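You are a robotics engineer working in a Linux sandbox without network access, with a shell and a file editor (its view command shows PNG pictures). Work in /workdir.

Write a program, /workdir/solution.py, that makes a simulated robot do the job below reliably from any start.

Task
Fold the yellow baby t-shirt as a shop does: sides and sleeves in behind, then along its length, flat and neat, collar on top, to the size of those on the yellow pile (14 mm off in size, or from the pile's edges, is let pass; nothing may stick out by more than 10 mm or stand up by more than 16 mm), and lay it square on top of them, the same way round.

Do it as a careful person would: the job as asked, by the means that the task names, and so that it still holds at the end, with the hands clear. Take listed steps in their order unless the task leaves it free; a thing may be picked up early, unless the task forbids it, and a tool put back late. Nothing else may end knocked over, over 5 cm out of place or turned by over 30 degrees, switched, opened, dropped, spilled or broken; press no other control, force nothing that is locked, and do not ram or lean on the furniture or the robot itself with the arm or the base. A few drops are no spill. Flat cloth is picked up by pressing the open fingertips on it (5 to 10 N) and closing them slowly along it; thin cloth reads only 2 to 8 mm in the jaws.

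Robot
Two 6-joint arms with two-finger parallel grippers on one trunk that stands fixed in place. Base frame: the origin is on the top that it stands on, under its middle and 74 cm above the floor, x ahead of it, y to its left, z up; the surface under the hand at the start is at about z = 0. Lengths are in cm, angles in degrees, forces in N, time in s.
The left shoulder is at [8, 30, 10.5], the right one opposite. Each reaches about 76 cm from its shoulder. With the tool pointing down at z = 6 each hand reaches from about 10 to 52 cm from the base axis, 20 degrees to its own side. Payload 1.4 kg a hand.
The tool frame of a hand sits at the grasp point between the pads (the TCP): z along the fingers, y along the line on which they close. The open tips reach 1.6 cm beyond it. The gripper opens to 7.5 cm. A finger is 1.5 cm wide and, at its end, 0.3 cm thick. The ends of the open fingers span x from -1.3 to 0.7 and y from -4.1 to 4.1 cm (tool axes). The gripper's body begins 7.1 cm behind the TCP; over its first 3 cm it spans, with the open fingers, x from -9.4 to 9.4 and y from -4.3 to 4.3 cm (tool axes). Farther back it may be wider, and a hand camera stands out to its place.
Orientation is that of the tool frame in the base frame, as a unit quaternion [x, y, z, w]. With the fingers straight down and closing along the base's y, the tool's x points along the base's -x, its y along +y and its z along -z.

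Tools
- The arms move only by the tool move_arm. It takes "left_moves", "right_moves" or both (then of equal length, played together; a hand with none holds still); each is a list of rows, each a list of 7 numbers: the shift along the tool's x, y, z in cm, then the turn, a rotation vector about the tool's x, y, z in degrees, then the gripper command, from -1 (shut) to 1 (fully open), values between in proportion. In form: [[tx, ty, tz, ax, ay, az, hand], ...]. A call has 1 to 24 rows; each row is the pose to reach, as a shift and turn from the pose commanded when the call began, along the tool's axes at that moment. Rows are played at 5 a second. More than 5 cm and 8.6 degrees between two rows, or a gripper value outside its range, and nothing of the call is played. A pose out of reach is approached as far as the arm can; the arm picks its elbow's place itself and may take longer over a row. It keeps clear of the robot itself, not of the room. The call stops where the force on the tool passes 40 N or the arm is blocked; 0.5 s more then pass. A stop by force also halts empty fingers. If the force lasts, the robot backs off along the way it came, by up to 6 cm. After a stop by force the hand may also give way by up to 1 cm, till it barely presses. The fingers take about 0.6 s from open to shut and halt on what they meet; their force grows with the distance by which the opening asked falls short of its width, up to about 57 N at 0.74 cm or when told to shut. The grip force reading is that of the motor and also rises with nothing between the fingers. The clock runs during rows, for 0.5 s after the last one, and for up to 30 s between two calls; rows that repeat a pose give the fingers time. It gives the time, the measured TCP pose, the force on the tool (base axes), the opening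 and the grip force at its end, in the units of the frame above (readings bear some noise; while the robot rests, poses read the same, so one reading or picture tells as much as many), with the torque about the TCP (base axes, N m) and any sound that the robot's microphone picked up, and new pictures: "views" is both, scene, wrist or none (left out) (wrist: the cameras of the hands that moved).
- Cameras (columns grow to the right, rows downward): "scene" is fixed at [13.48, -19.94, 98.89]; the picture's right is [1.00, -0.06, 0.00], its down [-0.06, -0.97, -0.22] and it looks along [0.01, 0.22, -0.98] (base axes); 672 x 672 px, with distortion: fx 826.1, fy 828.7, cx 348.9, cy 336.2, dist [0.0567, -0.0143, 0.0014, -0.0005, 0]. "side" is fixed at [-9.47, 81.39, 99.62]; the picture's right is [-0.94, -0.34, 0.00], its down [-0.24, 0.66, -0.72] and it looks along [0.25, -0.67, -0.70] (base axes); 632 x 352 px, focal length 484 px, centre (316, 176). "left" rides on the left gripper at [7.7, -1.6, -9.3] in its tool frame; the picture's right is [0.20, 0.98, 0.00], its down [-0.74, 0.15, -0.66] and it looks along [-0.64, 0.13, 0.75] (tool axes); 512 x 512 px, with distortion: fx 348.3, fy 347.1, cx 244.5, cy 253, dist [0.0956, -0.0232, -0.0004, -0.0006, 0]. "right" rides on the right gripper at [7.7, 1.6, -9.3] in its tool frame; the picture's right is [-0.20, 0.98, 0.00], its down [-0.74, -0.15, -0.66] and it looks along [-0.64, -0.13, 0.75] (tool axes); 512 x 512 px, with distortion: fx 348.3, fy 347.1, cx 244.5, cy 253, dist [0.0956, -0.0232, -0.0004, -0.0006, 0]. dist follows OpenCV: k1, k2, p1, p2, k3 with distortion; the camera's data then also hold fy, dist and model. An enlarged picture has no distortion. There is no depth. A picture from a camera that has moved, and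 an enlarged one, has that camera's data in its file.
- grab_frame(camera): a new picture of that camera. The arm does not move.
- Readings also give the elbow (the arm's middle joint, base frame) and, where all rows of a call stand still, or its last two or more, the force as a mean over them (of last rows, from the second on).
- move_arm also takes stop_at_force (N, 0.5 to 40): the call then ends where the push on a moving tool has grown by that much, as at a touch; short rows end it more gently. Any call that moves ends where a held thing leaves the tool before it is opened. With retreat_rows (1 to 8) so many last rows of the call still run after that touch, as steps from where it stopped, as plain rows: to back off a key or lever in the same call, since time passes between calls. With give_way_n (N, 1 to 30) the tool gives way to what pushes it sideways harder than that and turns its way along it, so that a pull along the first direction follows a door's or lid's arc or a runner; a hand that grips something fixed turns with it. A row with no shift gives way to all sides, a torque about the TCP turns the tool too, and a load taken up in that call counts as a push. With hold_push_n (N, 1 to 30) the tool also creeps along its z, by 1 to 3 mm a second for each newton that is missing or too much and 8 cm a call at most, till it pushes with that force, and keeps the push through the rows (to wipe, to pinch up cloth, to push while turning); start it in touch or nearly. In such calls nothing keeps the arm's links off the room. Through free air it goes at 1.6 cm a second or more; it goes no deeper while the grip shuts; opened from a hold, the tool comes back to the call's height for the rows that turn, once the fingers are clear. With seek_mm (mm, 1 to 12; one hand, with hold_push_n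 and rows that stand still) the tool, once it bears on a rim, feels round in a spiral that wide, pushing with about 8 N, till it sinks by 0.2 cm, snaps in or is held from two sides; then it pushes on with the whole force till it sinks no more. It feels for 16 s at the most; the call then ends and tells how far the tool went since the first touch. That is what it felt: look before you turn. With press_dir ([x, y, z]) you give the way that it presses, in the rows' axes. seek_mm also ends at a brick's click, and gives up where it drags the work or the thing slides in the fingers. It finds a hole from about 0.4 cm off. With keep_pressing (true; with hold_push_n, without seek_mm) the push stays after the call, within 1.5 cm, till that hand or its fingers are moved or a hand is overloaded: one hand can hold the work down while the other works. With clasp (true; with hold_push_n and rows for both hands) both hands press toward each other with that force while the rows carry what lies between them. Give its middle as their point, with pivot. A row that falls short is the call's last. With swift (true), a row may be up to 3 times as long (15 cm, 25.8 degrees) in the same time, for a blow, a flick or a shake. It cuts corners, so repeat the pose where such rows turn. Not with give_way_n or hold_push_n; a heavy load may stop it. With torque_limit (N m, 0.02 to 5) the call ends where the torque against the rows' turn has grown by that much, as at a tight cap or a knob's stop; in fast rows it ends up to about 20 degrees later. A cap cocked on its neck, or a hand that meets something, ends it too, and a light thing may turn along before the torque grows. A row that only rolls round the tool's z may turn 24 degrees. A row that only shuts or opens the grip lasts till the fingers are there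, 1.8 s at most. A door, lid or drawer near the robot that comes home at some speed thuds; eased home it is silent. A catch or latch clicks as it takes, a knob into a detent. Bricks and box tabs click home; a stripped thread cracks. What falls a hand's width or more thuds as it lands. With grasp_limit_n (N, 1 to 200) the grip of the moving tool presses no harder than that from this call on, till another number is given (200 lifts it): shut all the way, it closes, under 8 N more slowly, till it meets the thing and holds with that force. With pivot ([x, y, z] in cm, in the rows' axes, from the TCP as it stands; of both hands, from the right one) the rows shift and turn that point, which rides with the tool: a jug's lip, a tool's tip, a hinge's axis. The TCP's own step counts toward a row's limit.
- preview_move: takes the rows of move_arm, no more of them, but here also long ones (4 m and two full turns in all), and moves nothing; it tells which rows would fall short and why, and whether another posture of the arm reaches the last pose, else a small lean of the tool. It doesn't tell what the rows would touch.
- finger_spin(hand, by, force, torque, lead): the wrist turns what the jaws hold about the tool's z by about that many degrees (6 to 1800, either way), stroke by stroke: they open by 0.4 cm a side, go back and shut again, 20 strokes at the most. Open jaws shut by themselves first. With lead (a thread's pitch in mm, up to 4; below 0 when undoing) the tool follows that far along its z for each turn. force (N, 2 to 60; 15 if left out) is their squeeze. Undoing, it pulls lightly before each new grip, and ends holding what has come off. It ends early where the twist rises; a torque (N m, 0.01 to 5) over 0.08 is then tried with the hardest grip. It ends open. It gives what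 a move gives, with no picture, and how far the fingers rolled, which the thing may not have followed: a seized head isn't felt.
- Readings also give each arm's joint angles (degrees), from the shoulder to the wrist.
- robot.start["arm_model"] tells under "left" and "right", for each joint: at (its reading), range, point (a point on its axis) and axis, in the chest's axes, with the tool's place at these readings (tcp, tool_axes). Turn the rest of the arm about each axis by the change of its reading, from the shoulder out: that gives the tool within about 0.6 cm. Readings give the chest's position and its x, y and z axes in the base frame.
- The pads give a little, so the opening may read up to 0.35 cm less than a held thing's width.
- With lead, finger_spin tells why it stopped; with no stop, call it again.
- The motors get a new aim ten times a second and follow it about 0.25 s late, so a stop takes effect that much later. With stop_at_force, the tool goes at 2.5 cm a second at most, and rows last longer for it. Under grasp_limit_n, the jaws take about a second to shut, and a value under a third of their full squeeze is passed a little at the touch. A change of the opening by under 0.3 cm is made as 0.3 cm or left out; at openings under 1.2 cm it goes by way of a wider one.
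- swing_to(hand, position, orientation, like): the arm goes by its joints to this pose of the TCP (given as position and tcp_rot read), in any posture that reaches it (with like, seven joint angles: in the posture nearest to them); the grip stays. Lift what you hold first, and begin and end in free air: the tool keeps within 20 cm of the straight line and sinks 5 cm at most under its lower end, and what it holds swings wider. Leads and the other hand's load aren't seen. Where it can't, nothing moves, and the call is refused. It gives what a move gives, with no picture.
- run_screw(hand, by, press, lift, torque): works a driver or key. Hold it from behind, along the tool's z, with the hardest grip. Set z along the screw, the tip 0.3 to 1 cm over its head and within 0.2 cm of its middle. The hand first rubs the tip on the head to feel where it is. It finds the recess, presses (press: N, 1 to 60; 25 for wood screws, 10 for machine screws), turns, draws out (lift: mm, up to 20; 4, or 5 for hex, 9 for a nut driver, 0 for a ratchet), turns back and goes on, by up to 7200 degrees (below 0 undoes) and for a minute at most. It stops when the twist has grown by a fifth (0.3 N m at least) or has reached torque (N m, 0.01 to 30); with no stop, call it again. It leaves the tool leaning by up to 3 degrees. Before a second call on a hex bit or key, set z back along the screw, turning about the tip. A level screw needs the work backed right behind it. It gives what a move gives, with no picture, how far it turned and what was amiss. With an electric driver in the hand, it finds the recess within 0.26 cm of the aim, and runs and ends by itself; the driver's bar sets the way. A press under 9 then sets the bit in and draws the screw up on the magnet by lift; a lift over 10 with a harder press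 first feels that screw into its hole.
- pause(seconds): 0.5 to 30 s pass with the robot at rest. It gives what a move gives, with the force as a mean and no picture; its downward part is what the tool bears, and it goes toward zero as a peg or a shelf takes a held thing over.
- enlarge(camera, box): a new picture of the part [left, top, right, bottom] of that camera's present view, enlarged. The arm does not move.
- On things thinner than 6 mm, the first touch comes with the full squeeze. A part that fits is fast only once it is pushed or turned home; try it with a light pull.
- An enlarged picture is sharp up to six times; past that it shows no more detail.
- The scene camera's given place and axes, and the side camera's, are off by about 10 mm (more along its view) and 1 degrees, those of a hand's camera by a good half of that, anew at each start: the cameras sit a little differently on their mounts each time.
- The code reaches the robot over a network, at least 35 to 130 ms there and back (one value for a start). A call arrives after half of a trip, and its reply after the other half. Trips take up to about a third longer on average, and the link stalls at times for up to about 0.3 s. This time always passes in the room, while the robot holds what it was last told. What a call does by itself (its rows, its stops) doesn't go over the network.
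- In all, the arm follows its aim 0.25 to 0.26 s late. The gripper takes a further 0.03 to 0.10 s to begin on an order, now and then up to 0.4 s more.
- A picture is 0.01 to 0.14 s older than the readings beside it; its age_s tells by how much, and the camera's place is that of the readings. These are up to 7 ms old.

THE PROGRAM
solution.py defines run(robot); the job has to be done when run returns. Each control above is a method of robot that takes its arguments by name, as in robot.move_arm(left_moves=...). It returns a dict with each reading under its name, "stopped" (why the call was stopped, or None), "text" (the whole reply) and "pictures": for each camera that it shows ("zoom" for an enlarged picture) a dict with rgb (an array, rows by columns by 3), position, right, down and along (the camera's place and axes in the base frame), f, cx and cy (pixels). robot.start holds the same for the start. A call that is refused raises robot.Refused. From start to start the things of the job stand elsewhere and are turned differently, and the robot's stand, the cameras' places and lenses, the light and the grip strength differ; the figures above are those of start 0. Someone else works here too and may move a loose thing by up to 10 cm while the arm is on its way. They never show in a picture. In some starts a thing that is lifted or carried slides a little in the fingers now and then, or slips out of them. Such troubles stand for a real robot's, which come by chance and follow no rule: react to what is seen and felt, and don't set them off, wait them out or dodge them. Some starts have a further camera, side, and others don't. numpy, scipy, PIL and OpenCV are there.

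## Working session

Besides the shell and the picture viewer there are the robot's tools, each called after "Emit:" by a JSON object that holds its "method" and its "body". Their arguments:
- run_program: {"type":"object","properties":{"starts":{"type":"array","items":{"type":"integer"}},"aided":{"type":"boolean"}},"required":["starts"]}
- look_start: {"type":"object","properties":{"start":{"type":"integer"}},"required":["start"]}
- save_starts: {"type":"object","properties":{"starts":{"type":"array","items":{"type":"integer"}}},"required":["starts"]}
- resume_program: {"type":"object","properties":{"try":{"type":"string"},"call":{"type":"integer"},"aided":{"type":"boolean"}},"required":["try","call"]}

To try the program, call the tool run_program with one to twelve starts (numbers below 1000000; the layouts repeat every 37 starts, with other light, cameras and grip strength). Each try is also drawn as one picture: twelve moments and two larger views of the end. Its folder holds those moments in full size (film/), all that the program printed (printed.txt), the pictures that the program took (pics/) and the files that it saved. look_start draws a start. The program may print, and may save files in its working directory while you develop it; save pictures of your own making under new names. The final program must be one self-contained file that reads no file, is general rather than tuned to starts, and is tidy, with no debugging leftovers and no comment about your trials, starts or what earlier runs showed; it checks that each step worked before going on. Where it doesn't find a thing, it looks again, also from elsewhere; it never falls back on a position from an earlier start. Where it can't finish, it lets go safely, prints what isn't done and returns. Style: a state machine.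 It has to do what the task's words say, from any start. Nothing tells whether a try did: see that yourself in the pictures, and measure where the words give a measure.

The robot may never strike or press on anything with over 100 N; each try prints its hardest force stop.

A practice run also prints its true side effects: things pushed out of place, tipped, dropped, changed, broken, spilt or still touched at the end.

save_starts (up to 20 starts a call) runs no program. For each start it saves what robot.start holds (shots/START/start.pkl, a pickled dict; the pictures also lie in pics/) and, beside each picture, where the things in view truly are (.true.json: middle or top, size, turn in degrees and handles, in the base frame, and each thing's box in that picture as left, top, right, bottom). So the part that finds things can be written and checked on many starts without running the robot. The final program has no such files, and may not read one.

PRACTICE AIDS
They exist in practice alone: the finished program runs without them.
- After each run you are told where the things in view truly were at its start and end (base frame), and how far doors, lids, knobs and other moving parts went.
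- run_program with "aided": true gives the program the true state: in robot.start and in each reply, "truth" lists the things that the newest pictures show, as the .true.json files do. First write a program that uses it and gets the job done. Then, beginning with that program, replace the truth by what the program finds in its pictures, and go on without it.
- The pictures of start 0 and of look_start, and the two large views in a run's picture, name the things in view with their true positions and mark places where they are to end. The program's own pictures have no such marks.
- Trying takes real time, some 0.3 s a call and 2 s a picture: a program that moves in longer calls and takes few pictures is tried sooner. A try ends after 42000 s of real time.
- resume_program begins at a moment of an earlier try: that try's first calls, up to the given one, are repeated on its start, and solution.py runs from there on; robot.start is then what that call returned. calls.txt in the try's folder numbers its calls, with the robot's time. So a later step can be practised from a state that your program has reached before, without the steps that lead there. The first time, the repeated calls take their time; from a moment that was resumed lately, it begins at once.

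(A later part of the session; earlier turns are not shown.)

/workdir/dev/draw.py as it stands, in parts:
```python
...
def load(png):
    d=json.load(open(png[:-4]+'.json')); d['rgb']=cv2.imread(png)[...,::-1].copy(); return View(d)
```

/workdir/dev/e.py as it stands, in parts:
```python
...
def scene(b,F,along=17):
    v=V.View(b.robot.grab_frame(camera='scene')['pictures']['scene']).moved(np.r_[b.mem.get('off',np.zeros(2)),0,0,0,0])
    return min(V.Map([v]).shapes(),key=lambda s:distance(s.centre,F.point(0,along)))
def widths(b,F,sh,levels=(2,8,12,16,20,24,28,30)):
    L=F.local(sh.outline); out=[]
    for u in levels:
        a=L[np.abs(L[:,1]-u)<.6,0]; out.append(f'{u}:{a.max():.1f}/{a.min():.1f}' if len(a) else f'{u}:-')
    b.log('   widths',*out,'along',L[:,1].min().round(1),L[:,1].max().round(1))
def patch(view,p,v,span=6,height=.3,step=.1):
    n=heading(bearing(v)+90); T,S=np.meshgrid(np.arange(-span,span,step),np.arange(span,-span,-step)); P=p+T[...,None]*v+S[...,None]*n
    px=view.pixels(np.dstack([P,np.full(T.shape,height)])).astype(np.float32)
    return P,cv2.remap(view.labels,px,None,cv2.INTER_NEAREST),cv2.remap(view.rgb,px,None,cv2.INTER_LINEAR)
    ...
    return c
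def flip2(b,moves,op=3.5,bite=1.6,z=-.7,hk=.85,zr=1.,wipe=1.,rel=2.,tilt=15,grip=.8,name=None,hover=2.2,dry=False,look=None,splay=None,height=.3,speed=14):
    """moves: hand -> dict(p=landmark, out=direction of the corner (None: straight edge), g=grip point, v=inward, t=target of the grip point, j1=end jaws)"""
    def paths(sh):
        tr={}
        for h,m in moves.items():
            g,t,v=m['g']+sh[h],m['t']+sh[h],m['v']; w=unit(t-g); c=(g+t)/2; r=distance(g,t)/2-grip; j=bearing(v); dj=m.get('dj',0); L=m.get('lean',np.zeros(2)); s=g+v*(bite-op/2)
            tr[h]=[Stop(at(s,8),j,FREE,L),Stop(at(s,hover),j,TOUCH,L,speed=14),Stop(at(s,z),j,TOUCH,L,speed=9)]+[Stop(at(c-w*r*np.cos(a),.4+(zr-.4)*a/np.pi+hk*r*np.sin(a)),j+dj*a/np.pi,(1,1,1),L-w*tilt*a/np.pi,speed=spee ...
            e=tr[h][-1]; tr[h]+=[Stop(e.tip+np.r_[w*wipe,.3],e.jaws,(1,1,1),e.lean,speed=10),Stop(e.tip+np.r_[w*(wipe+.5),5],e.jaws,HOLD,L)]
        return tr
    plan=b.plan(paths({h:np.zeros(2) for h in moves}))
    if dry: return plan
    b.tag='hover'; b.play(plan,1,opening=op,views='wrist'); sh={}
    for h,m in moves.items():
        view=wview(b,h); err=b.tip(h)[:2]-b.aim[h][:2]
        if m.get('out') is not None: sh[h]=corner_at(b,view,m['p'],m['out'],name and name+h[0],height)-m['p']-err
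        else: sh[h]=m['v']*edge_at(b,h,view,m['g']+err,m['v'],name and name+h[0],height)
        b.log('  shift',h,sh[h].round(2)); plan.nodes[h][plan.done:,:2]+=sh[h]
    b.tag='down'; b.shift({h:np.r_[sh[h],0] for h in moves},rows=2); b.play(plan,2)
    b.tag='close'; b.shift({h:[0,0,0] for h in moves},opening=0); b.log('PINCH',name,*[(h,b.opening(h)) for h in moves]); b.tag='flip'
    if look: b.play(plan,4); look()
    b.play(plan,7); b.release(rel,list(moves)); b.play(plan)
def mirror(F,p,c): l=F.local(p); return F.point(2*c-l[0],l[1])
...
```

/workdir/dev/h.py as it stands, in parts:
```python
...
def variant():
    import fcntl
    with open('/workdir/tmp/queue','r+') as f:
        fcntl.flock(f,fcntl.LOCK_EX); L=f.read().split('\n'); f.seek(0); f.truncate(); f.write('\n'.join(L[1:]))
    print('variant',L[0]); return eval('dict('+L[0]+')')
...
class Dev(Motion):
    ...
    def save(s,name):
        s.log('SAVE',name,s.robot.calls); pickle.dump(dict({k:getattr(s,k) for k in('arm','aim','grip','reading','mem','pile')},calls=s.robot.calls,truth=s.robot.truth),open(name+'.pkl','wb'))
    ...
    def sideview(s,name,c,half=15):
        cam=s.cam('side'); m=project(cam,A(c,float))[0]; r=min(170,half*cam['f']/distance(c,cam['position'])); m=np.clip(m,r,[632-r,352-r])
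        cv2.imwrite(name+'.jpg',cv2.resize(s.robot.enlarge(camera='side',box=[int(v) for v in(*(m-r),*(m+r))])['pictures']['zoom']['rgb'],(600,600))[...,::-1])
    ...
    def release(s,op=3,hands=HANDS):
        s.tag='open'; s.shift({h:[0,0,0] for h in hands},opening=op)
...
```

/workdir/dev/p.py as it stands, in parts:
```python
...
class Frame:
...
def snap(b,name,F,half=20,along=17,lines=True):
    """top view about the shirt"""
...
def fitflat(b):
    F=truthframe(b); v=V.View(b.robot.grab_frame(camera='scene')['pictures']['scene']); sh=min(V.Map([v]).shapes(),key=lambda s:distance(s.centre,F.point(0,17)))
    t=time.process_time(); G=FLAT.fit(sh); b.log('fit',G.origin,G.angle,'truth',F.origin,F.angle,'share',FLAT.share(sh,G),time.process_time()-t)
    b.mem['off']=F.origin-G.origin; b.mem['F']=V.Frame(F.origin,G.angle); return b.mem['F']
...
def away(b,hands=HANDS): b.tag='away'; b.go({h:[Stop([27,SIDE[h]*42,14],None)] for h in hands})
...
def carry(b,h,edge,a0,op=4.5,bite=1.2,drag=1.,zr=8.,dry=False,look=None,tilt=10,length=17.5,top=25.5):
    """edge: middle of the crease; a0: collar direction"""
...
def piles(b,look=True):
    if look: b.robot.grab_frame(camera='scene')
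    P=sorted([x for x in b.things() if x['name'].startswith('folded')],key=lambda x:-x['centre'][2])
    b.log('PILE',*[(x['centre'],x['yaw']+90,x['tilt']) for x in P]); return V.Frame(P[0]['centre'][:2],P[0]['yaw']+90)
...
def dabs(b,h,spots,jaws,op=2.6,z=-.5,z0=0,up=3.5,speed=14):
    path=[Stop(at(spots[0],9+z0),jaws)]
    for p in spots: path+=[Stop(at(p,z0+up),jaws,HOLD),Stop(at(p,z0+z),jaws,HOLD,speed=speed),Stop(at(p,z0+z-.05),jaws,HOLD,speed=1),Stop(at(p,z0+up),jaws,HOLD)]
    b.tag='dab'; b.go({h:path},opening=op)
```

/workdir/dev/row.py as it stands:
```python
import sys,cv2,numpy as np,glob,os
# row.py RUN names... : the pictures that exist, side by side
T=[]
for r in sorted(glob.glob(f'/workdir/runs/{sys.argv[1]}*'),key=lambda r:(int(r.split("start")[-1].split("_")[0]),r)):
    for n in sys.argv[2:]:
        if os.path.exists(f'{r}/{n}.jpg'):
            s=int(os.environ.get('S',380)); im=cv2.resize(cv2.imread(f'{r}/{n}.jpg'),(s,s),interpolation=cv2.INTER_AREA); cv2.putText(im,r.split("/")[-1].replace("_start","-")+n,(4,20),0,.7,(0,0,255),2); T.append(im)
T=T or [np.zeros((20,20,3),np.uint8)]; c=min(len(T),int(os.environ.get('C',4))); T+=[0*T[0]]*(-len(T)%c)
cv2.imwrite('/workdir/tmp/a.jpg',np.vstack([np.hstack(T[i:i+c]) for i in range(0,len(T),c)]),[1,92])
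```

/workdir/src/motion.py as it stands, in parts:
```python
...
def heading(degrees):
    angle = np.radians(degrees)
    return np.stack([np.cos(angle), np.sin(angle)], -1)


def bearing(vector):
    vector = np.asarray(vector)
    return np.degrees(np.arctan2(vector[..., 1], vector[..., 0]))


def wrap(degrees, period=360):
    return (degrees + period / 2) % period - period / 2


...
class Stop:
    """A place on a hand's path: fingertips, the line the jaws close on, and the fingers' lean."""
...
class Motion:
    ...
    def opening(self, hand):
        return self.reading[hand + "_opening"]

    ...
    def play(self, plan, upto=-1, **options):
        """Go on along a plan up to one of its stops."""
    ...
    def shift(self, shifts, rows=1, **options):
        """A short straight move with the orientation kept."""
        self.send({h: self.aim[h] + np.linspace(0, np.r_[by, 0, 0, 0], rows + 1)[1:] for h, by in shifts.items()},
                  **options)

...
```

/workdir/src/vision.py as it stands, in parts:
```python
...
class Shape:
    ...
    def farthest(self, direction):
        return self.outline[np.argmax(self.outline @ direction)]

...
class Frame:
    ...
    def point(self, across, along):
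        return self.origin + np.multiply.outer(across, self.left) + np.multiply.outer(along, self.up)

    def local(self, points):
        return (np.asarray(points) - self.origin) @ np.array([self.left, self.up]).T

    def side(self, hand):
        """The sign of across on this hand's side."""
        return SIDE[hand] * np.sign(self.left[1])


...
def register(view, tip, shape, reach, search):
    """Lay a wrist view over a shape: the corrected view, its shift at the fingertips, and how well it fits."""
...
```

```bash
cd /workdir && grep -hE "plan|shift|PINCH|truth|widths|TROUBLE|flip" runs/04[789]_start0/log.txt; S=400 C=3 python3 dev/row.py '04[789]' b
```

```text
  plan cost=83.9 clash=-0.8 cpu=0.6
  shift left [-0.   0.4]
  shift right [ 0.  -0.9]
PINCH h ('left', 0.25) ('right', 0.3)
flip #51 t=114.1 w=94 | l [17.9 11.7  2.7] d=[ 0.3 -1.3  0.2] [-90.   0.  -8.] o=0.23 | r [17.4  0.4  3.4] d=[-0.2  1.2  0.9] [90. 24. 40.] o=0.28
  plan cost=2.0 clash=-2.1 cpu=0.4
   truth b 4.2 [[-4.9, 34.7], [4.2, 35.4], [-1.1, 25.3], [3.8, 22.0], [-0.5, 31.9]] {'centre': [22.2, 6.6, 1.5], 'lies_open': 0.27}
   widths 17:- 20:6.4/-9.1 24:6.6/-9.7 28:7.4/-10.1 30:7.4/-10.3 along 17.8 35.3
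  plan cost=85.5 clash=-0.8 cpu=0.7
  shift left [-0.    0.35]
  shift right [ 0.   -0.85]
PINCH h ('left', 0.23) ('right', 0.28)
flip #52 t=116.1 w=124 | l [17.6 12.2  2.6] d=[-0.  -0.7  0.1] [-140.    0.   -8.] o=0.23 | r [18.  -0.2  2.6] d=[0.4 0.5 0.1] [140. -32.  24.] o=0.28
  plan cost=2.7 clash=-1.7 cpu=0.3
   truth b 3.8 [[-10.3, 33.2], [7.8, 33.8], [-0.9, 25.2], [4.1, 22.1], [-0.5, 31.9]] {'centre': [23.2, 6.2, 1.4], 'lies_open': 0.31}
   widths 17:6.9/-8.6 20:7.5/-9.4 24:8.2/-10.5 28:9.0/-10.8 30:8.7/-10.8 along 16.5 33.9
  plan cost=104.4 clash=-0.4 cpu=0.8
  shift left [ 0.  -0.7]
  shift right [ 0.   -0.45]
PINCH h ('left', 0.38) ('right', 0.23)
flip #53 t=119.3 w=135 | l [44.3 10.1  2.5] d=[-0.3 -1.9  0. ] [-40.   8.  -8.] o=0.35 | r [44.6  0.7  3.1] d=[0.  1.1 0.6] [40. 16. 40.] o=0.2
  plan cost=0.0 clash=-2.6 cpu=0.4
   truth b 5.0 [[-1.3, 1.9], [1.4, 1.7], [2.7, 5.5], [-4.3, 4.9], [0.2, 0.1]] {'centre': [39.2, 6.7, 1.5], 'lies_open': 0.28}
   widths 2:6.8/-7.6 5:7.6/-10.1 8:7.6/-9.9 12:7.6/-9.3 15:7.3/-9.1 along -0.7 16.1
```

View /workdir/tmp/a.jpg

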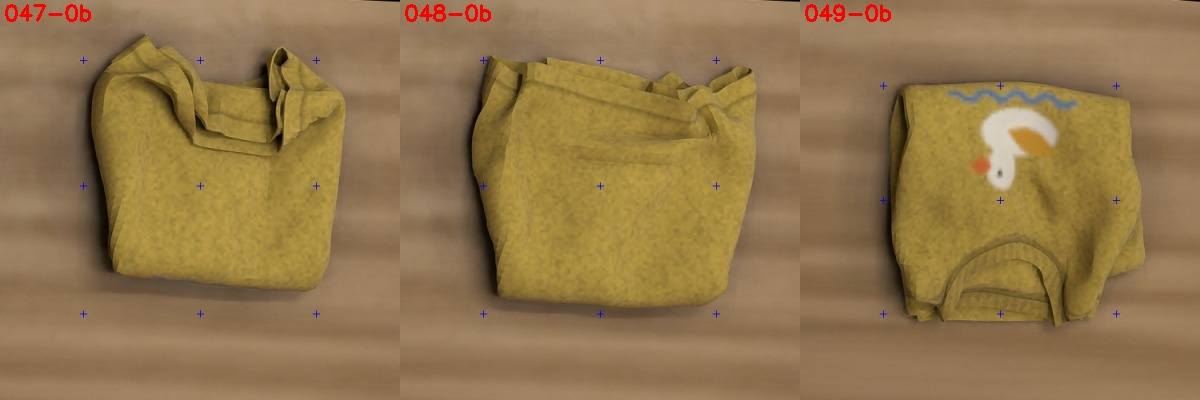

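```bash
cd /workdir
grep SAVE runs/049_start0/log.txt; cat >> dev/e.py <<'EOF'
def carry2(b,K,G,u,z0=6,op=5,bite=2.8,z=-1.,w=(8.15,8.15),stay=.5,lift=None,back=None,tilt=15,dry=False,look=None,rel=3.5,taut=0,name='g',zr=1.6):
    """K, G: frames at the packet's middle; u: where along the sides to grip"""
    S=u+8.9; lift=S*.9+1.5 if lift is None else lift; back=S*.6 if back is None else back; turn=wrap(G.angle-K.angle); tr={}; Hd=(2,1,1); W={}
    for h in HANDS:
        s=K.side(h); e=w[int(s<0)]; v=-s*K.left; j=bearing(v); g=K.point(s*(e-bite+op/2),u); c=e-bite+op/2*(1-stay); W[h]=v
        Q=lambda a,z:at(G.point(s*(c+taut),a),z0+z); L=-s*G.left*tilt; M=V.Frame((K.origin+G.origin)/2,K.angle+turn/2)
        tr[h]=[Stop(at(g,9),j),Stop(at(g,3.8),j,TOUCH,speed=14),Stop(at(g,z),j,TOUCH,speed=9),Stop(at(K.point(s*c,u-back*.2),4),j,Hd,v*tilt*.5,speed=10),Stop(at(K.point(s*(c+taut),u-back*.7),lift+2),j,Hd,v*tilt,speed=12),
            Stop(at(M.point(s*(c+taut),u-back),z0+lift+1),j+turn/2,LOOSE,-s*M.left*tilt,speed=14),Stop(Q(u-back,lift+1),j+turn,LOOSE,L,speed=14),Stop(Q(u-back,lift),j+turn,LOOSE,L,speed=3),Stop(Q(u-back*.7,lift*.65+.35*zr),j+turn,Hd,L,speed=8),Stop(Q(u-back*.2,lift*.2+.8*zr),j+turn,Hd,L,speed=8),Stop(Q(u,zr),j+turn,Hd,L,speed=6),
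            Stop(Q(u,zr+5)+np.r_[s*G.left*2,0],j+turn,HOLD,L)]
    plan=b.plan(tr)
    if dry: return plan
    b.tag='down'; b.play(plan,2,opening=op); b.tag='close'; b.shift({h:np.r_[W[h]*op/2*stay,0] for h in HANDS},rows=2,opening=0,over=2); b.log('PINCH',*[b.opening(h) for h in HANDS]); b.tag='carry'
    b.play(plan,5)
    if look: look()
    b.play(plan,10); b.release(rel); b.play(plan)
EOF
cat > tmp/k.py <<'EOF'
import sys; sys.path.insert(0,'/workdir/dev')
from e import *
os.chdir('/workdir/tmp')
class R: Refused=Exception
r=R(); r.start={}; b=Dev(r,'049_start0/s5'); F=b.mem['F']
def show(n,p,ks=(2,)): print(n,round(p.cost),round(p.clash,1),[p.nodes[h][p.marks[k]].round().astype(int).tolist() for k in ks for h in p.nodes])
K=V.Frame(F.point(-.8,7.7),0); G=V.Frame([22.5,-26.2],1)
for u in(-3,0,3):
  for lift,back in((None,None),(6,2),(5,0)): show((u,lift,back),carry2(b,K,G,u,lift=lift,back=back,dry=True),(7,10))
EOF
python3 tmp/k.py; python3 -c "
import pickle,numpy as np
L=pickle.load(open('/workdir/tmp/lay.pkl','rb'))
for k in range(37):
    l=L[k]; print(k,np.round(l['pile'][:2]).astype(int).tolist(),round((l['yaw']+90)%360),end=' | ')"
```

```text
SAVE s5 58
(-3, None, None) 7 -1.5 [[16, -20, 13, 16, 0, -15], [16, -33, 13, 1, 16, -1], [19, -20, 8, 1, 0, -15], [20, -33, 8, 1, 0, 7]]
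(-3, 6, 2) 6 -1.2 [[17, -20, 12, 16, 0, -15], [18, -33, 12, 1, 8, 7], [19, -20, 8, 1, 0, -15], [20, -33, 8, 1, 0, 15]]
(-3, 5, 0) 5 -1.3 [[19, -20, 11, 16, 0, -15], [20, -33, 11, 1, 0, 15], [19, -20, 8, 1, 0, -15], [20, -33, 8, 1, 0, 15]]
(0, None, None) 6 -1.3 [[17, -20, 16, 1, 1, -20], [17, -33, 16, 1, 21, -2], [22, -20, 8, 1, 0, -23], [23, -33, 8, 1, 0, 7]]
(0, 6, 2) 4 -1.3 [[20, -20, 12, 1, 0, -23], [21, -33, 12, 1, 8, 15], [22, -20, 8, 1, 0, -23], [23, -33, 8, 1, 0, 15]]
(0, 5, 0) 3 -1.3 [[22, -20, 11, 1, 0, -23], [23, -33, 11, 1, 0, 15], [22, -20, 8, 1, 0, -23], [23, -33, 8, 1, 0, 15]]
(3, None, None) 9 -1.3 [[18, -20, 18, 1, 3, -25], [18, -33, 18, 1, 26, -3], [25, -20, 8, 1, 0, -23], [26, -33, 8, 1, 0, 15]]
(3, 6, 2) 7 -1.3 [[23, -20, 12, 1, 0, -23], [24, -33, 12, 1, 0, 15], [25, -20, 8, 1, 0, -23], [26, -33, 8, 1, 0, 15]]
(3, 5, 0) 7 -1.2 [[25, -20, 11, 1, 0, -23], [26, -33, 11, 1, 0, 15], [25, -20, 8, 1, 0, -23], [26, -33, 8, 1, 0, 15]]
0 [22, -26] 1 | 1 [24, 52] 196 | 2 [23, -32] 23 | 3 [34, 40] 215 | 4 [24, -22] 330 | 5 [29, 42] 154 | 6 [19, 54] 185 | 7 [19, 50] 193 | 8 [23, 52] 179 | 9 [16, 50] 180 | 10 [29, 27] 148 | 11 [31, 40] 177 | 12 [25, -27] 16 | 13 [28, 50] 166 | 14 [34, 40] 174 | 15 [24, 41] 161 | 16 [24, -22] 29 | 17 [31, -23] 36 | 18 [26, 36] 203 | 19 [32, 39] 202 | 20 [24, -18] 341 | 21 [25, 31] 163 | 22 [30, 32] 155 | 23 [25, 32] 190 | 24 [27, 45] 203 | 25 [23, 45] 149 | 26 [27, -27] 339 | 27 [31, -24] 326 | 28 [25, 26] 165 | 29 [30, -31] 38 | 30 [27, 32] 197 | 31 [30, -24] 351 | 32 [26, -34] 28 | 33 [31, -31] 332 | 34 [25, -28] 21 | 35 [21, 52] 173 | 36 [26, 30] 188 | 
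```

```bash
cd /workdir && cat > solution.py <<'EOF'
import sys; sys.path.insert(0,'/workdir/dev')
from e import *
@safe
def run(robot):
    b=Dev(robot,'049_start0/s5'); F=b.mem['F']; k=variant()
    K=V.Frame(F.point(-.9,7.7),0); G=V.Frame([22.5,-26.2],1)
    def look(): b.sideview('m',at((K.origin+G.origin)/2,9),17); snap(b,'n',V.Frame((K.origin+G.origin)/2,0),14,0)
    carry2(b,K,G,look=look,w=(8.3,8.3),**k); b.go({'left':[Stop([27,25,14])],'right':[Stop([25,-52,14])]}); b.mem['z']=7.5; snap(b,'b',G,14,0); b.sideview('s',at(G.origin,6),12); piles(b,False); b.save('s6')
EOF
printf "u=0,lift=7,back=1.5\nu=3.5\n" > tmp/queue
```

```text
(no output)
```

Emit:
{"method": "resume_program", "body": {"try": "049_start0", "call": 58, "aided": true}}

```text
start 0: the program ran to its end; ended at 143 s after 12 calls; force stops 0; side effects: none; picture: runs/050_start0/film.png
truly, at the start (base frame, cm): yellow baby t-shirt middle [20.5, 1.5, 1.7], its own corners (two of the hem, then the upper outer ends) [[21.0, 5.8, 0.2], [18.4, 2.6, 0.2], [28.9, -4.2, 0.2], [13.4, -1.0, 1.2]], the middle of its top edge [16.7, 9.4, 0.3], 35% lying open; folded baby t-shirt middle [22.5, -26.2, 5.0], turned -89.0 degrees; folded baby t-shirt middle [22.9, -26.9, 3.0], turned -88.0 degrees; folded baby t-shirt middle [23.2, -26.4, 1.0], turned -91.0 degrees; aloe sample pack middle [5.5, 54.5, 1.2], turned -86.0 degrees
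truly, at the end (base frame, cm): yellow baby t-shirt middle [22.1, -27.5, 7.5], its own corners (two of the hem, then the upper outer ends) [[32.1, -19.8, 5.4], [28.0, -31.6, 6.6], [24.8, -30.9, 7.6], [24.0, -21.7, 7.1]], the middle of its top edge [30.0, -28.0, 6.7], 30% lying open; folded baby t-shirt middle [22.5, -26.2, 5.0], turned -89.0 degrees; folded baby t-shirt middle [22.9, -26.9, 3.0], turned -88.0 degrees; folded baby t-shirt middle [23.2, -26.4, 1.0], turned -91.0 degrees; camomile sample pack middle [24.5, 54.5, 1.2], turned -88.0 degrees; rose sample pack middle [15.0, 54.5, 1.2], turned -95.0 degrees
truly, parts that move: teal sample box inner wall turns from 90 (shut) to 0 (open) degrees: -0 at the start, -0 to -0 on the way, -0 at the end; teal sample box wall top turns from 90 (shut) to 0 (open) degrees: -0 at the start, -0 to -0 on the way, -0 at the end; teal sample box right front ear turns from 90 (shut) to 0 (open) degrees: -0 at the start, -0 to -0 on the way, -0 at the end; teal sample box front wall turns from 90 (shut) to 0 (open) degrees: -0 at the start, -0 to -0 on the way, -0 at the end
variant u=0,lift=7,back=1.5
```

Emit:
{"method": "resume_program", "body": {"try": "049_start0", "call": 58, "aided": true}}

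```text
start 0: the program ran to its end; ended at 145 s after 12 calls; force stops 0; side effects: none; picture: runs/051_start0/film.png
truly, at the start (base frame, cm): yellow baby t-shirt middle [20.5, 1.5, 1.7], its own corners (two of the hem, then the upper outer ends) [[21.0, 5.8, 0.2], [18.4, 2.6, 0.2], [28.9, -4.2, 0.2], [13.4, -1.0, 1.2]], the middle of its top edge [16.7, 9.4, 0.3], 35% lying open; folded baby t-shirt middle [22.5, -26.2, 5.0], turned -89.0 degrees; folded baby t-shirt middle [22.9, -26.9, 3.0], turned -88.0 degrees; folded baby t-shirt middle [23.2, -26.4, 1.0], turned -91.0 degrees; aloe sample pack middle [5.5, 54.5, 1.2], turned -86.0 degrees
truly, at the end (base frame, cm): yellow baby t-shirt middle [21.3, -27.8, 7.0], its own corners (two of the hem, then the upper outer ends) [[29.9, -25.8, 6.2], [27.5, -29.7, 7.9], [23.4, -31.1, 7.7], [20.9, -17.9, 0.3]], the middle of its top edge [29.3, -28.4, 6.3], 32% lying open; folded baby t-shirt middle [22.5, -26.2, 5.0], turned -89.0 degrees; folded baby t-shirt middle [22.9, -26.9, 3.0], turned -88.0 degrees; folded baby t-shirt middle [23.2, -26.4, 1.0], turned -91.0 degrees; camomile sample pack middle [24.5, 54.5, 1.2], turned -88.0 degrees; rose sample pack middle [15.0, 54.5, 1.2], turned -95.0 degrees
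truly, parts that move: teal sample box inner wall turns from 90 (shut) to 0 (open) degrees: -0 at the start, -0 to -0 on the way, -0 at the end; teal sample box wall top turns from 90 (shut) to 0 (open) degrees: -0 at the start, -0 to -0 on the way, -0 at the end; teal sample box right front ear turns from 90 (shut) to 0 (open) degrees: -0 at the start, -0 to -0 on the way, -0 at the end; teal sample box front wall turns from 90 (shut) to 0 (open) degrees: -0 at the start, -0 to -0 on the way, -0 at the end
variant u=3.5
```

```bash
cd /workdir && grep -hE "plan|shift|PINCH|truth|widths|TROUBLE|PILE" runs/05[01]_start0/log.txt; S=400 C=3 python3 dev/row.py '05[01]' m b s
```

```text
  plan cost=3.5 clash=-1.4 cpu=0.8
PINCH 0.45 0.65
   truth n 17.9 [[-2.9, 5.0], [-4.4, 4.5], [-4.7, 0.9], [6.2, 1.6], [-0.9, 6.0]] {'centre': [29.3, -10.6, 11.8], 'lies_open': 0.23}
  plan cost=0.2 clash=-1.8 cpu=0.3
   truth b 11.0 [[6.2, 9.7], [-5.5, 5.4], [-4.7, 2.2], [4.5, 1.6], [-1.9, 7.5]] {'centre': [22.1, -27.5, 7.5], 'lies_open': 0.3}
PILE ([22.5, -26.2, 5.0], 1.0, 0) ([22.9, -26.9, 3.0], 2.0, 0) ([23.2, -26.4, 1.0], -1.0, 0)
  plan cost=9.6 clash=-1.2 cpu=0.8
PINCH 0.42 0.6
   truth n 23.2 [[-3.6, 1.6], [-4.1, -1.4], [-4.6, -5.1], [6.5, -2.7], [-1.5, -0.2]] {'centre': [24.9, -10.9, 15.9], 'lies_open': 0.22}
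  plan cost=0.6 clash=-2.4 cpu=0.2
   truth b 9.9 [[0.3, 7.4], [-3.6, 4.9], [-4.9, 0.8], [8.3, -1.5], [-2.3, 6.8]] {'centre': [21.3, -27.8, 7.0], 'lies_open': 0.32}
PILE ([22.5, -26.2, 5.0], 1.0, 0) ([22.9, -26.9, 3.0], 2.0, 0) ([23.2, -26.4, 1.0], -1.0, 0)
```

View /workdir/tmp/a.jpg

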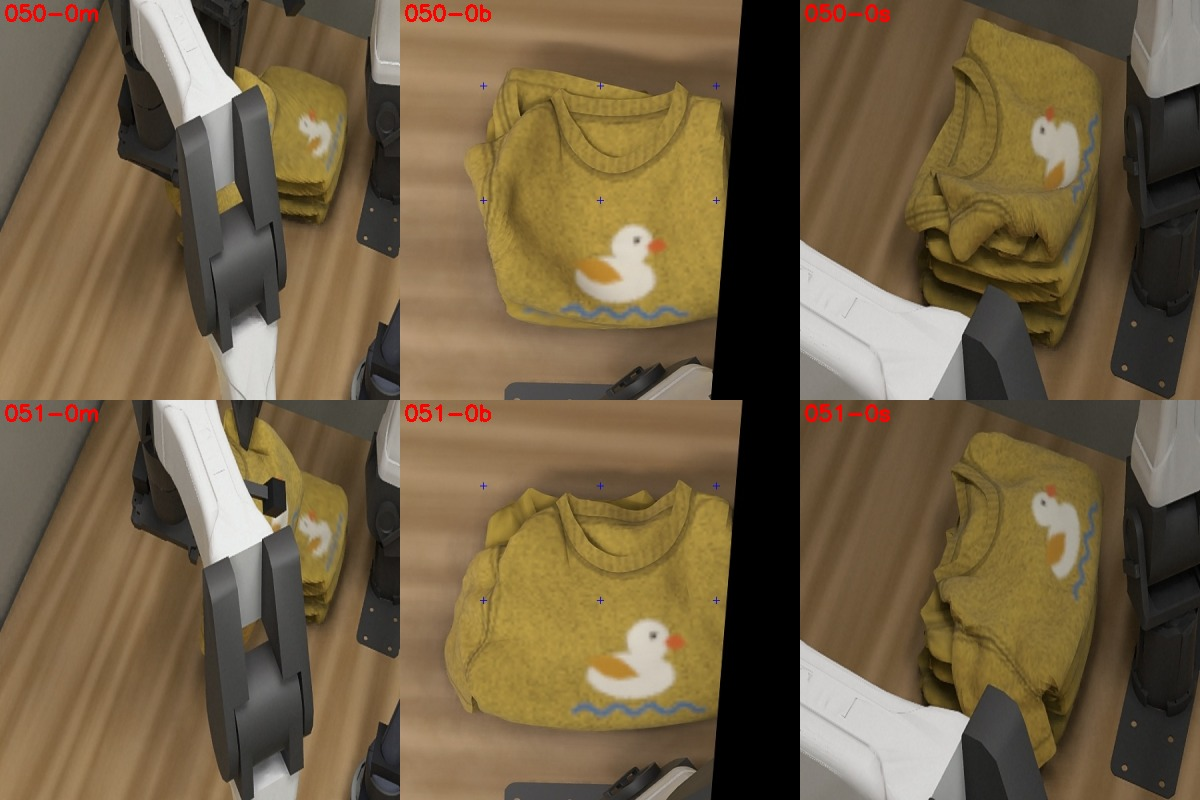

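```bash
cd /workdir
cat > solution.py <<'EOF'
import sys; sys.path.insert(0,'/workdir/dev')
from e import *
@safe
def run(robot):
    b=Dev(robot,'049_start0/s5'); F=b.mem['F']
    K=V.Frame(F.point(-.9,7.7),0)
    def rep(n): away(b,['left']); snap(b,n,K,14,0)
    dabs(b,'left',[K.point(a,-7) for a in(-5.5,-3,3,5.5)],90,op=4,up=5,z=0); rep('a')
    dabs(b,'left',[K.point(s*6.8,u) for s in(1,-1) for u in(-3,3)],0,op=3,up=5,z=0); rep('b')
    dabs(b,'left',[K.point(a,u) for u in(-3,1,5) for a in(-2,2)],90,op=5,up=5,z=0); rep('c')
    b.go({'left':[Stop([20,45,12])]}); b.sideview('s',at(K.origin,1),12)
EOF
```

```text
(no output)
```

Emit:
{"method": "resume_program", "body": {"try": "049_start0", "call": 58, "aided": true}}

```text
start 0: the program ran to its end; ended at 165 s after 15 calls; force stops 0; side effects: none; picture: runs/052_start0/film.png
truly, at the start (base frame, cm): yellow baby t-shirt middle [20.5, 1.5, 1.7], its own corners (two of the hem, then the upper outer ends) [[21.0, 5.8, 0.2], [18.4, 2.6, 0.2], [28.9, -4.2, 0.2], [13.4, -1.0, 1.2]], the middle of its top edge [16.7, 9.4, 0.3], 35% lying open; folded baby t-shirt middle [22.5, -26.2, 5.0], turned -89.0 degrees; folded baby t-shirt middle [22.9, -26.9, 3.0], turned -88.0 degrees; folded baby t-shirt middle [23.2, -26.4, 1.0], turned -91.0 degrees; aloe sample pack middle [5.5, 54.5, 1.2], turned -86.0 degrees
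truly, at the end (base frame, cm): yellow baby t-shirt middle [39.0, 6.7, 1.1], its own corners (two of the hem, then the upper outer ends) [[45.4, 7.4, 1.0], [45.4, 4.3, 0.9], [41.4, 3.2, 0.8], [42.2, 10.3, 1.0]], the middle of its top edge [47.1, 5.7, 0.7], 30% lying open; camomile sample pack middle [24.5, 54.5, 1.2], turned -88.0 degrees; rose sample pack middle [15.0, 54.5, 1.2], turned -95.0 degrees; folded baby t-shirt middle [22.5, -26.2, 5.0], turned -89.0 degrees; folded baby t-shirt middle [22.9, -26.9, 3.0], turned -88.0 degrees; folded baby t-shirt middle [23.2, -26.4, 1.0], turned -91.0 degrees; teal sample box inner wall middle [15.0, 68.2, 0.2], turned to -0.0 degrees (shut 90.0, open 0.0); teal sample box wall top middle [15.0, 70.9, 0.2], turned to -0.0 degrees (shut 90.0, open 0.0); teal sample box front wall middle [15.0, 73.7, 0.2], turned to -0.0 degrees (shut 90.0, open 0.0); teal sample box right front ear middle [27.6, 73.6, 0.2], turned to -0.0 degrees (shut 90.0, open 0.0); teal sample box right side middle [27.6, 84.8, 0.2], turned to 0.0 degrees (shut 90.0, open 0.0)
truly, parts that move: teal sample box inner wall turns from 90 (shut) to 0 (open) degrees: -0 at the start, -0 to -0 on the way, -0 at the end; teal sample box wall top turns from 90 (shut) to 0 (open) degrees: -0 at the start, -0 to -0 on the way, -0 at the end; teal sample box right front ear turns from 90 (shut) to 0 (open) degrees: -0 at the start, -0 to -0 on the way, -0 at the end; teal sample box front wall turns from 90 (shut) to 0 (open) degrees: -0 at the start, -0 to -0 on the way, -0 at the end; teal sample box right side turns from 90 (shut) to 0 (open) degrees: 0 at the start, 0 to 0 on the way, 0 at the end
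```

```bash
cd /workdir && grep -hE "plan|shift|PINCH|truth|widths|TROUBLE|PILE" runs/052_start0/log.txt; S=400 C=4 python3 dev/row.py '052' a b c s
```

```text
  plan cost=0.6 clash=-2.2 cpu=0.4
  plan cost=0.0 clash=-2.6 cpu=0.1
   truth a 4.5 [[0.4, 5.8], [-2.3, 5.9], [-3.6, 2.0], [3.4, 2.8], [-1.0, 7.4]] {'centre': [39.0, 6.7, 1.3], 'lies_open': 0.29}
  plan cost=3.8 clash=-2.7 cpu=0.4
  plan cost=1.0 clash=-2.5 cpu=0.2
   truth b 3.4 [[0.5, 5.9], [-2.5, 6.0], [-3.6, 2.0], [3.4, 2.8], [-1.1, 7.4]] {'centre': [39.0, 6.7, 1.2], 'lies_open': 0.3}
  plan cost=1.6 clash=-1.4 cpu=0.4
  plan cost=0.0 clash=-2.6 cpu=0.2
   truth c 3.4 [[0.6, 6.0], [-2.5, 6.0], [-3.6, 2.0], [3.5, 2.8], [-1.1, 7.7]] {'centre': [39.0, 6.7, 1.1], 'lies_open': 0.3}
  plan cost=0.0 clash=-3.0 cpu=0.1
```

View /workdir/tmp/a.jpg

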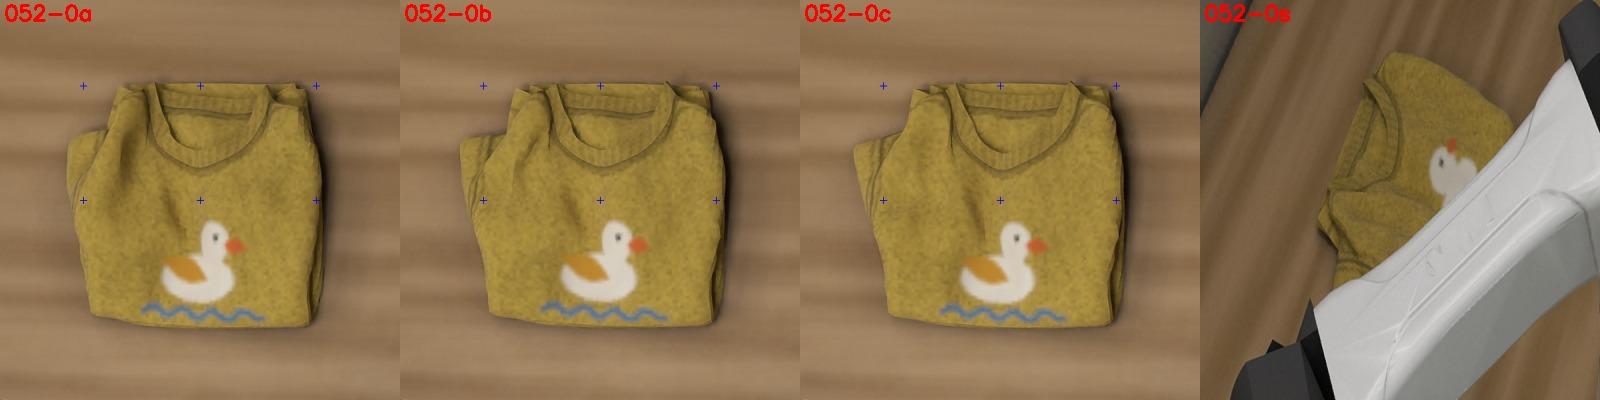

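```bash
cd /workdir
python3 - <<'EOF'
s=open('dev/e.py').read()
s=s.replace("def flip2(b,moves,op=3.5,","def flip2(b,moves,shape=None,op=3.5,")
s=s.replace("        if m.get('out') is not None: sh[h]=","""        if shape is not None:
            t0=time.process_time(); v2,ch,q=V.register(view,b.tip(h),shape,9,3); sh[h]=-ch-err; b.log('  reg',h,ch.round(2),round(q,2),round(time.process_time()-t0,2))
            if name:
                P,L,im=patch(v2,m['g'],m['v'],8,.4,.04); l=np.c_[(shape.outline-m['g'])@m['v'],-(shape.outline-m['g'])@heading(bearing(m['v'])+90)]/.04+200
                for u in l.astype(int): cv2.circle(im,tuple(int(x) for x in u),1,(255,0,0),-1)
                cv2.drawMarker(im,(200,200),(0,0,255),0,12); cv2.imwrite(name+h[0]+'.jpg',im[...,::-1])
        elif m.get('out') is not None: sh[h]=""")
s+='''
def nearest(sh,p): return sh.outline[np.argmin(np.linalg.norm(sh.outline-p,axis=1))]
def hems(b,F,c=8.3,u=1.8,**k):
    sh=scene(b,F); L=F.local(sh.outline); mv={}
    for h in HANDS:
        s=F.side(h); corner=sh.farthest(s*F.left-1.3*F.up); m=(np.abs(np.linalg.norm(sh.outline-corner,axis=1)-u)<.3)&(L[:,1]>F.local(corner)[1]+.7); g=sh.outline[m].mean(0) if m.any() else corner
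        mv[h]=dict(g=g,v=-s*F.left,t=F.point(s*(2*c-12.5),u)); b.log('hem',h,F.local(g).round(1))
    flip2(b,mv,sh,name='h',**{**dict(hk=1.,tilt=0),**k}); away(b)
def sleeve(b,F,h,c=8.5,d=3,**k):
    s=F.side(h); sh=scene(b,F); p=sh.farthest(s*F.left); L=F.local(sh.outline); b.log('cuff',h,F.local(p).round(1))
    m=(np.abs(np.linalg.norm(sh.outline-p,axis=1)-abs(d))<.3)&(np.sign(d)*(L[:,1]-F.local(p)[1])>0); g=sh.outline[m].mean(0) if d else p
    flip2(b,{h:dict(g=g,v=-s*F.left,t=mirror(F,g,s*c))},sh,name='c',**{**dict(bite=2.,op=4),**k}); away(b,[h])
'''
open('dev/e.py','w').write(s)
EOF
cat > solution.py <<'EOF'
import sys; sys.path.insert(0,'/workdir/dev')
from e import *
@safe
def run(robot):
    b=Dev(robot,'016_start0/s2'); F=fitflat(b); k=variant()
    if k['first']=='hem': hems(b,F); snap(b,'a',F,20)
    sleeve(b,F,'left'); sleeve(b,F,'right',zr=1.6)
    if k['first']!='hem': snap(b,'a',F,20); hems(b,F)
    snap(b,'b',F,20); widths(b,F,scene(b,F)); b.save('s4')
EOF
printf "first='hem'\nfirst='cuff'\n" > tmp/queue
```

```text
(no output)
```

Emit:
{"method": "resume_program", "body": {"try": "016_start0", "call": 15, "aided": true}}

```text
start 0: the program ran to its end; ended at 98 s after 31 calls; force stops 0; side effects: none; picture: runs/053_start0/film.png
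truly, at the start (base frame, cm): yellow baby t-shirt middle [20.5, 1.5, 1.7], its own corners (two of the hem, then the upper outer ends) [[21.0, 5.8, 0.2], [18.4, 2.6, 0.2], [28.9, -4.2, 0.2], [13.4, -1.0, 1.2]], the middle of its top edge [16.7, 9.4, 0.3], 35% lying open; folded baby t-shirt middle [22.5, -26.2, 5.0], turned -89.0 degrees; folded baby t-shirt middle [22.9, -26.9, 3.0], turned -88.0 degrees; folded baby t-shirt middle [23.2, -26.4, 1.0], turned -91.0 degrees; aloe sample pack middle [5.5, 54.5, 1.2], turned -86.0 degrees
truly, at the end (base frame, cm): yellow baby t-shirt middle [30.2, 5.3, 0.7], its own corners (two of the hem, then the upper outer ends) [[46.9, 10.3, 1.8], [45.1, 3.0, 1.3], [20.9, 4.2, 1.6], [24.8, 4.5, 1.3]], the middle of its top edge [14.6, 5.7, 0.2], 60% lying open; folded baby t-shirt middle [22.5, -26.2, 5.0], turned -89.0 degrees; folded baby t-shirt middle [22.9, -26.9, 3.0], turned -88.0 degrees; folded baby t-shirt middle [23.2, -26.4, 1.0], turned -91.0 degrees; rose sample pack middle [15.0, 54.5, 1.2], turned -95.0 degrees
truly, parts that move: teal sample box inner wall turns from 90 (shut) to 0 (open) degrees: -0 at the start, -0 to -0 on the way, -0 at the end; teal sample box right front ear turns from 90 (shut) to 0 (open) degrees: -0 at the start, -0 to -0 on the way, -0 at the end; teal sample box front wall turns from 90 (shut) to 0 (open) degrees: -0 at the start, -0 to -0 on the way, -0 at the end
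variant first='hem'
```

Emit:
{"method": "resume_program", "body": {"try": "016_start0", "call": 15, "aided": true}}

```text
start 0: the program ran to its end; ended at 82 s after 17 calls; force stops 0; side effects: baby tee is still touched; picture: runs/054_start0/film.png
truly, at the start (base frame, cm): yellow baby t-shirt middle [20.5, 1.5, 1.7], its own corners (two of the hem, then the upper outer ends) [[21.0, 5.8, 0.2], [18.4, 2.6, 0.2], [28.9, -4.2, 0.2], [13.4, -1.0, 1.2]], the middle of its top edge [16.7, 9.4, 0.3], 35% lying open; folded baby t-shirt middle [22.5, -26.2, 5.0], turned -89.0 degrees; folded baby t-shirt middle [22.9, -26.9, 3.0], turned -88.0 degrees; folded baby t-shirt middle [23.2, -26.4, 1.0], turned -91.0 degrees; aloe sample pack middle [5.5, 54.5, 1.2], turned -86.0 degrees
truly, at the end (base frame, cm): yellow baby t-shirt middle [29.6, 3.9, 0.5], its own corners (two of the hem, then the upper outer ends) [[47.3, 12.7, 0.8], [47.0, -6.2, 0.5], [20.9, -14.5, 0.8], [22.5, 3.7, 1.2]], the middle of its top edge [14.1, 5.7, 0.2], 79% lying open; folded baby t-shirt middle [22.5, -26.2, 5.0], turned -89.0 degrees; folded baby t-shirt middle [23.2, -26.4, 1.0], turned -91.0 degrees; folded baby t-shirt middle [22.9, -26.9, 3.0], turned -88.0 degrees; rose sample pack middle [15.0, 54.5, 1.2], turned -95.0 degrees
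truly, parts that move: teal sample box inner wall turns from 90 (shut) to 0 (open) degrees: -0 at the start, -0 to -0 on the way, -0 at the end; teal sample box right front ear turns from 90 (shut) to 0 (open) degrees: -0 at the start, -0 to -0 on the way, -0 at the end; teal sample box front wall turns from 90 (shut) to 0 (open) degrees: -0 at the start, -0 to -0 on the way, -0 at the end
variant first='cuff'
TROUBLE a pose is out of reach
```

```bash
cd /workdir && grep -hE "reg|mount|PINCH|truth|widths|TROUBLE|PILE|SAVE" runs/05[34]_start0/log.txt; S=400 C=4 python3 dev/row.py '05[34]' a b hr cr
```

```text
fit [45.20199041  5.98040742] 180.01389174468918 truth [47.1   5.95] 179.73555981837995 share 1.0 0.21590862999999993
  mount left [-0.69  0.1   0.94]
  reg left [-0.46 -0.11] 0.99 0.06
  mount right [ 0.24  0.26 -0.25]
  reg right [-0.4   0.76] 0.97 0.06
PINCH h ('left', 0.25) ('right', 0.2)
   truth a 2.6 [[-5.1, -0.0], [3.0, 1.8], [19.6, 24.8], [-19.4, 23.0], [-0.5, 32.2]] {'centre': [30.3, 6.1, 0.5], 'lies_open': 0.85}
  mount left [-0.71  0.1   1.04]
  reg left [-0.14  0.1 ] 0.98 0.06
PINCH c ('left', 0.2)
  mount right None
  reg right [-1.04  2.97] 0.97 0.06
PINCH c ('right', 0.25)
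   truth b 3.3 [[-4.4, 0.2], [2.9, 2.0], [1.7, 26.2], [1.4, 22.3], [0.2, 32.5]] {'centre': [30.2, 5.3, 0.7], 'lies_open': 0.6}
   widths 2:7.8/-8.6 8:9.4/-9.0 12:9.6/-8.9 16:9.8/-8.6 20:9.7/-8.2 24:9.7/-8.0 28:9.7/-7.6 30:9.6/-7.4 along -0.6 33.7
SAVE s4 46
fit [45.20199041  5.98040742] 180.01389174468918 truth [47.1   5.95] 179.73555981837995 share 1.0 0.2334004300000001
  mount left [-0.69  0.11  1.04]
  reg left [0.03 0.07] 1.0 0.04
PINCH c ('left', 0.25)
  mount right [ 0.11  0.23 -0.22]
  reg right [-2.38  3.89] 0.32 0.09
PINCH c ('right', 0.1)
TROUBLE a pose is out of reach ['right hand out of reach, approached as far as the arm can: row 3 (row 3: joint 6 at its end (1 is at the shoulder); short by 1.0 cm and 4.0 degrees)']
```

View /workdir/tmp/a.jpg

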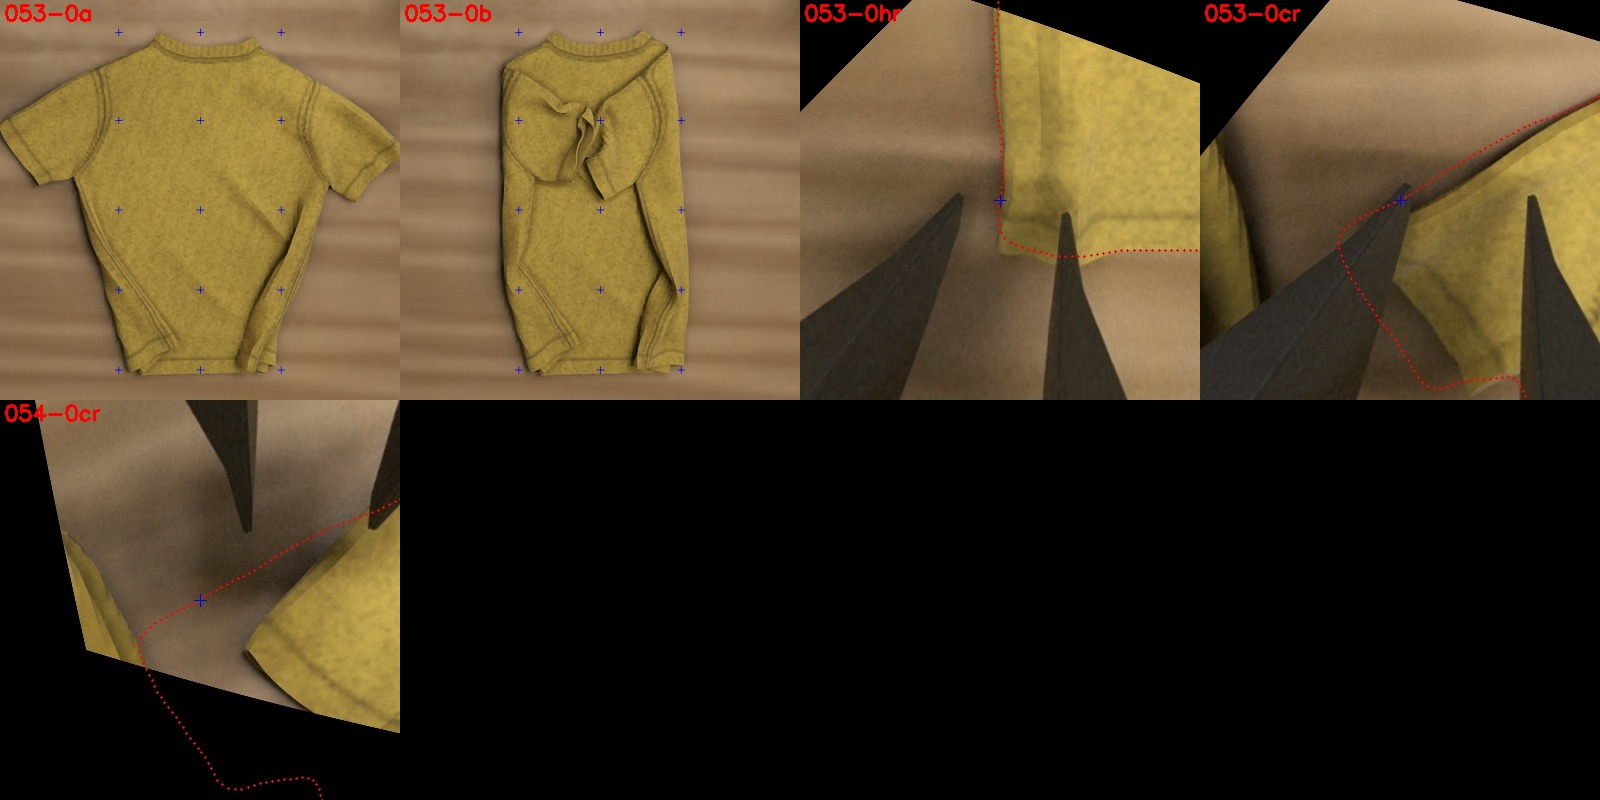

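```bash
cd /workdir && ls runs/054_start0/pics; python3 -c "
import cv2,glob,numpy as np
f=sorted(glob.glob('runs/054_start0/pics/*_scene.png'))[-1]; im=cv2.imread(f)[200:600,230:630]
cv2.imwrite('tmp/a.jpg',cv2.resize(im,(600,600),interpolation=cv2.INTER_CUBIC))"
```

```text
025_zoom.json
025_zoom.png
026_scene.json
026_scene.png
027_scene.json
027_scene.png
028_left.json
028_left.png
038_scene.json
038_scene.png
041_right.json
041_right.png
```

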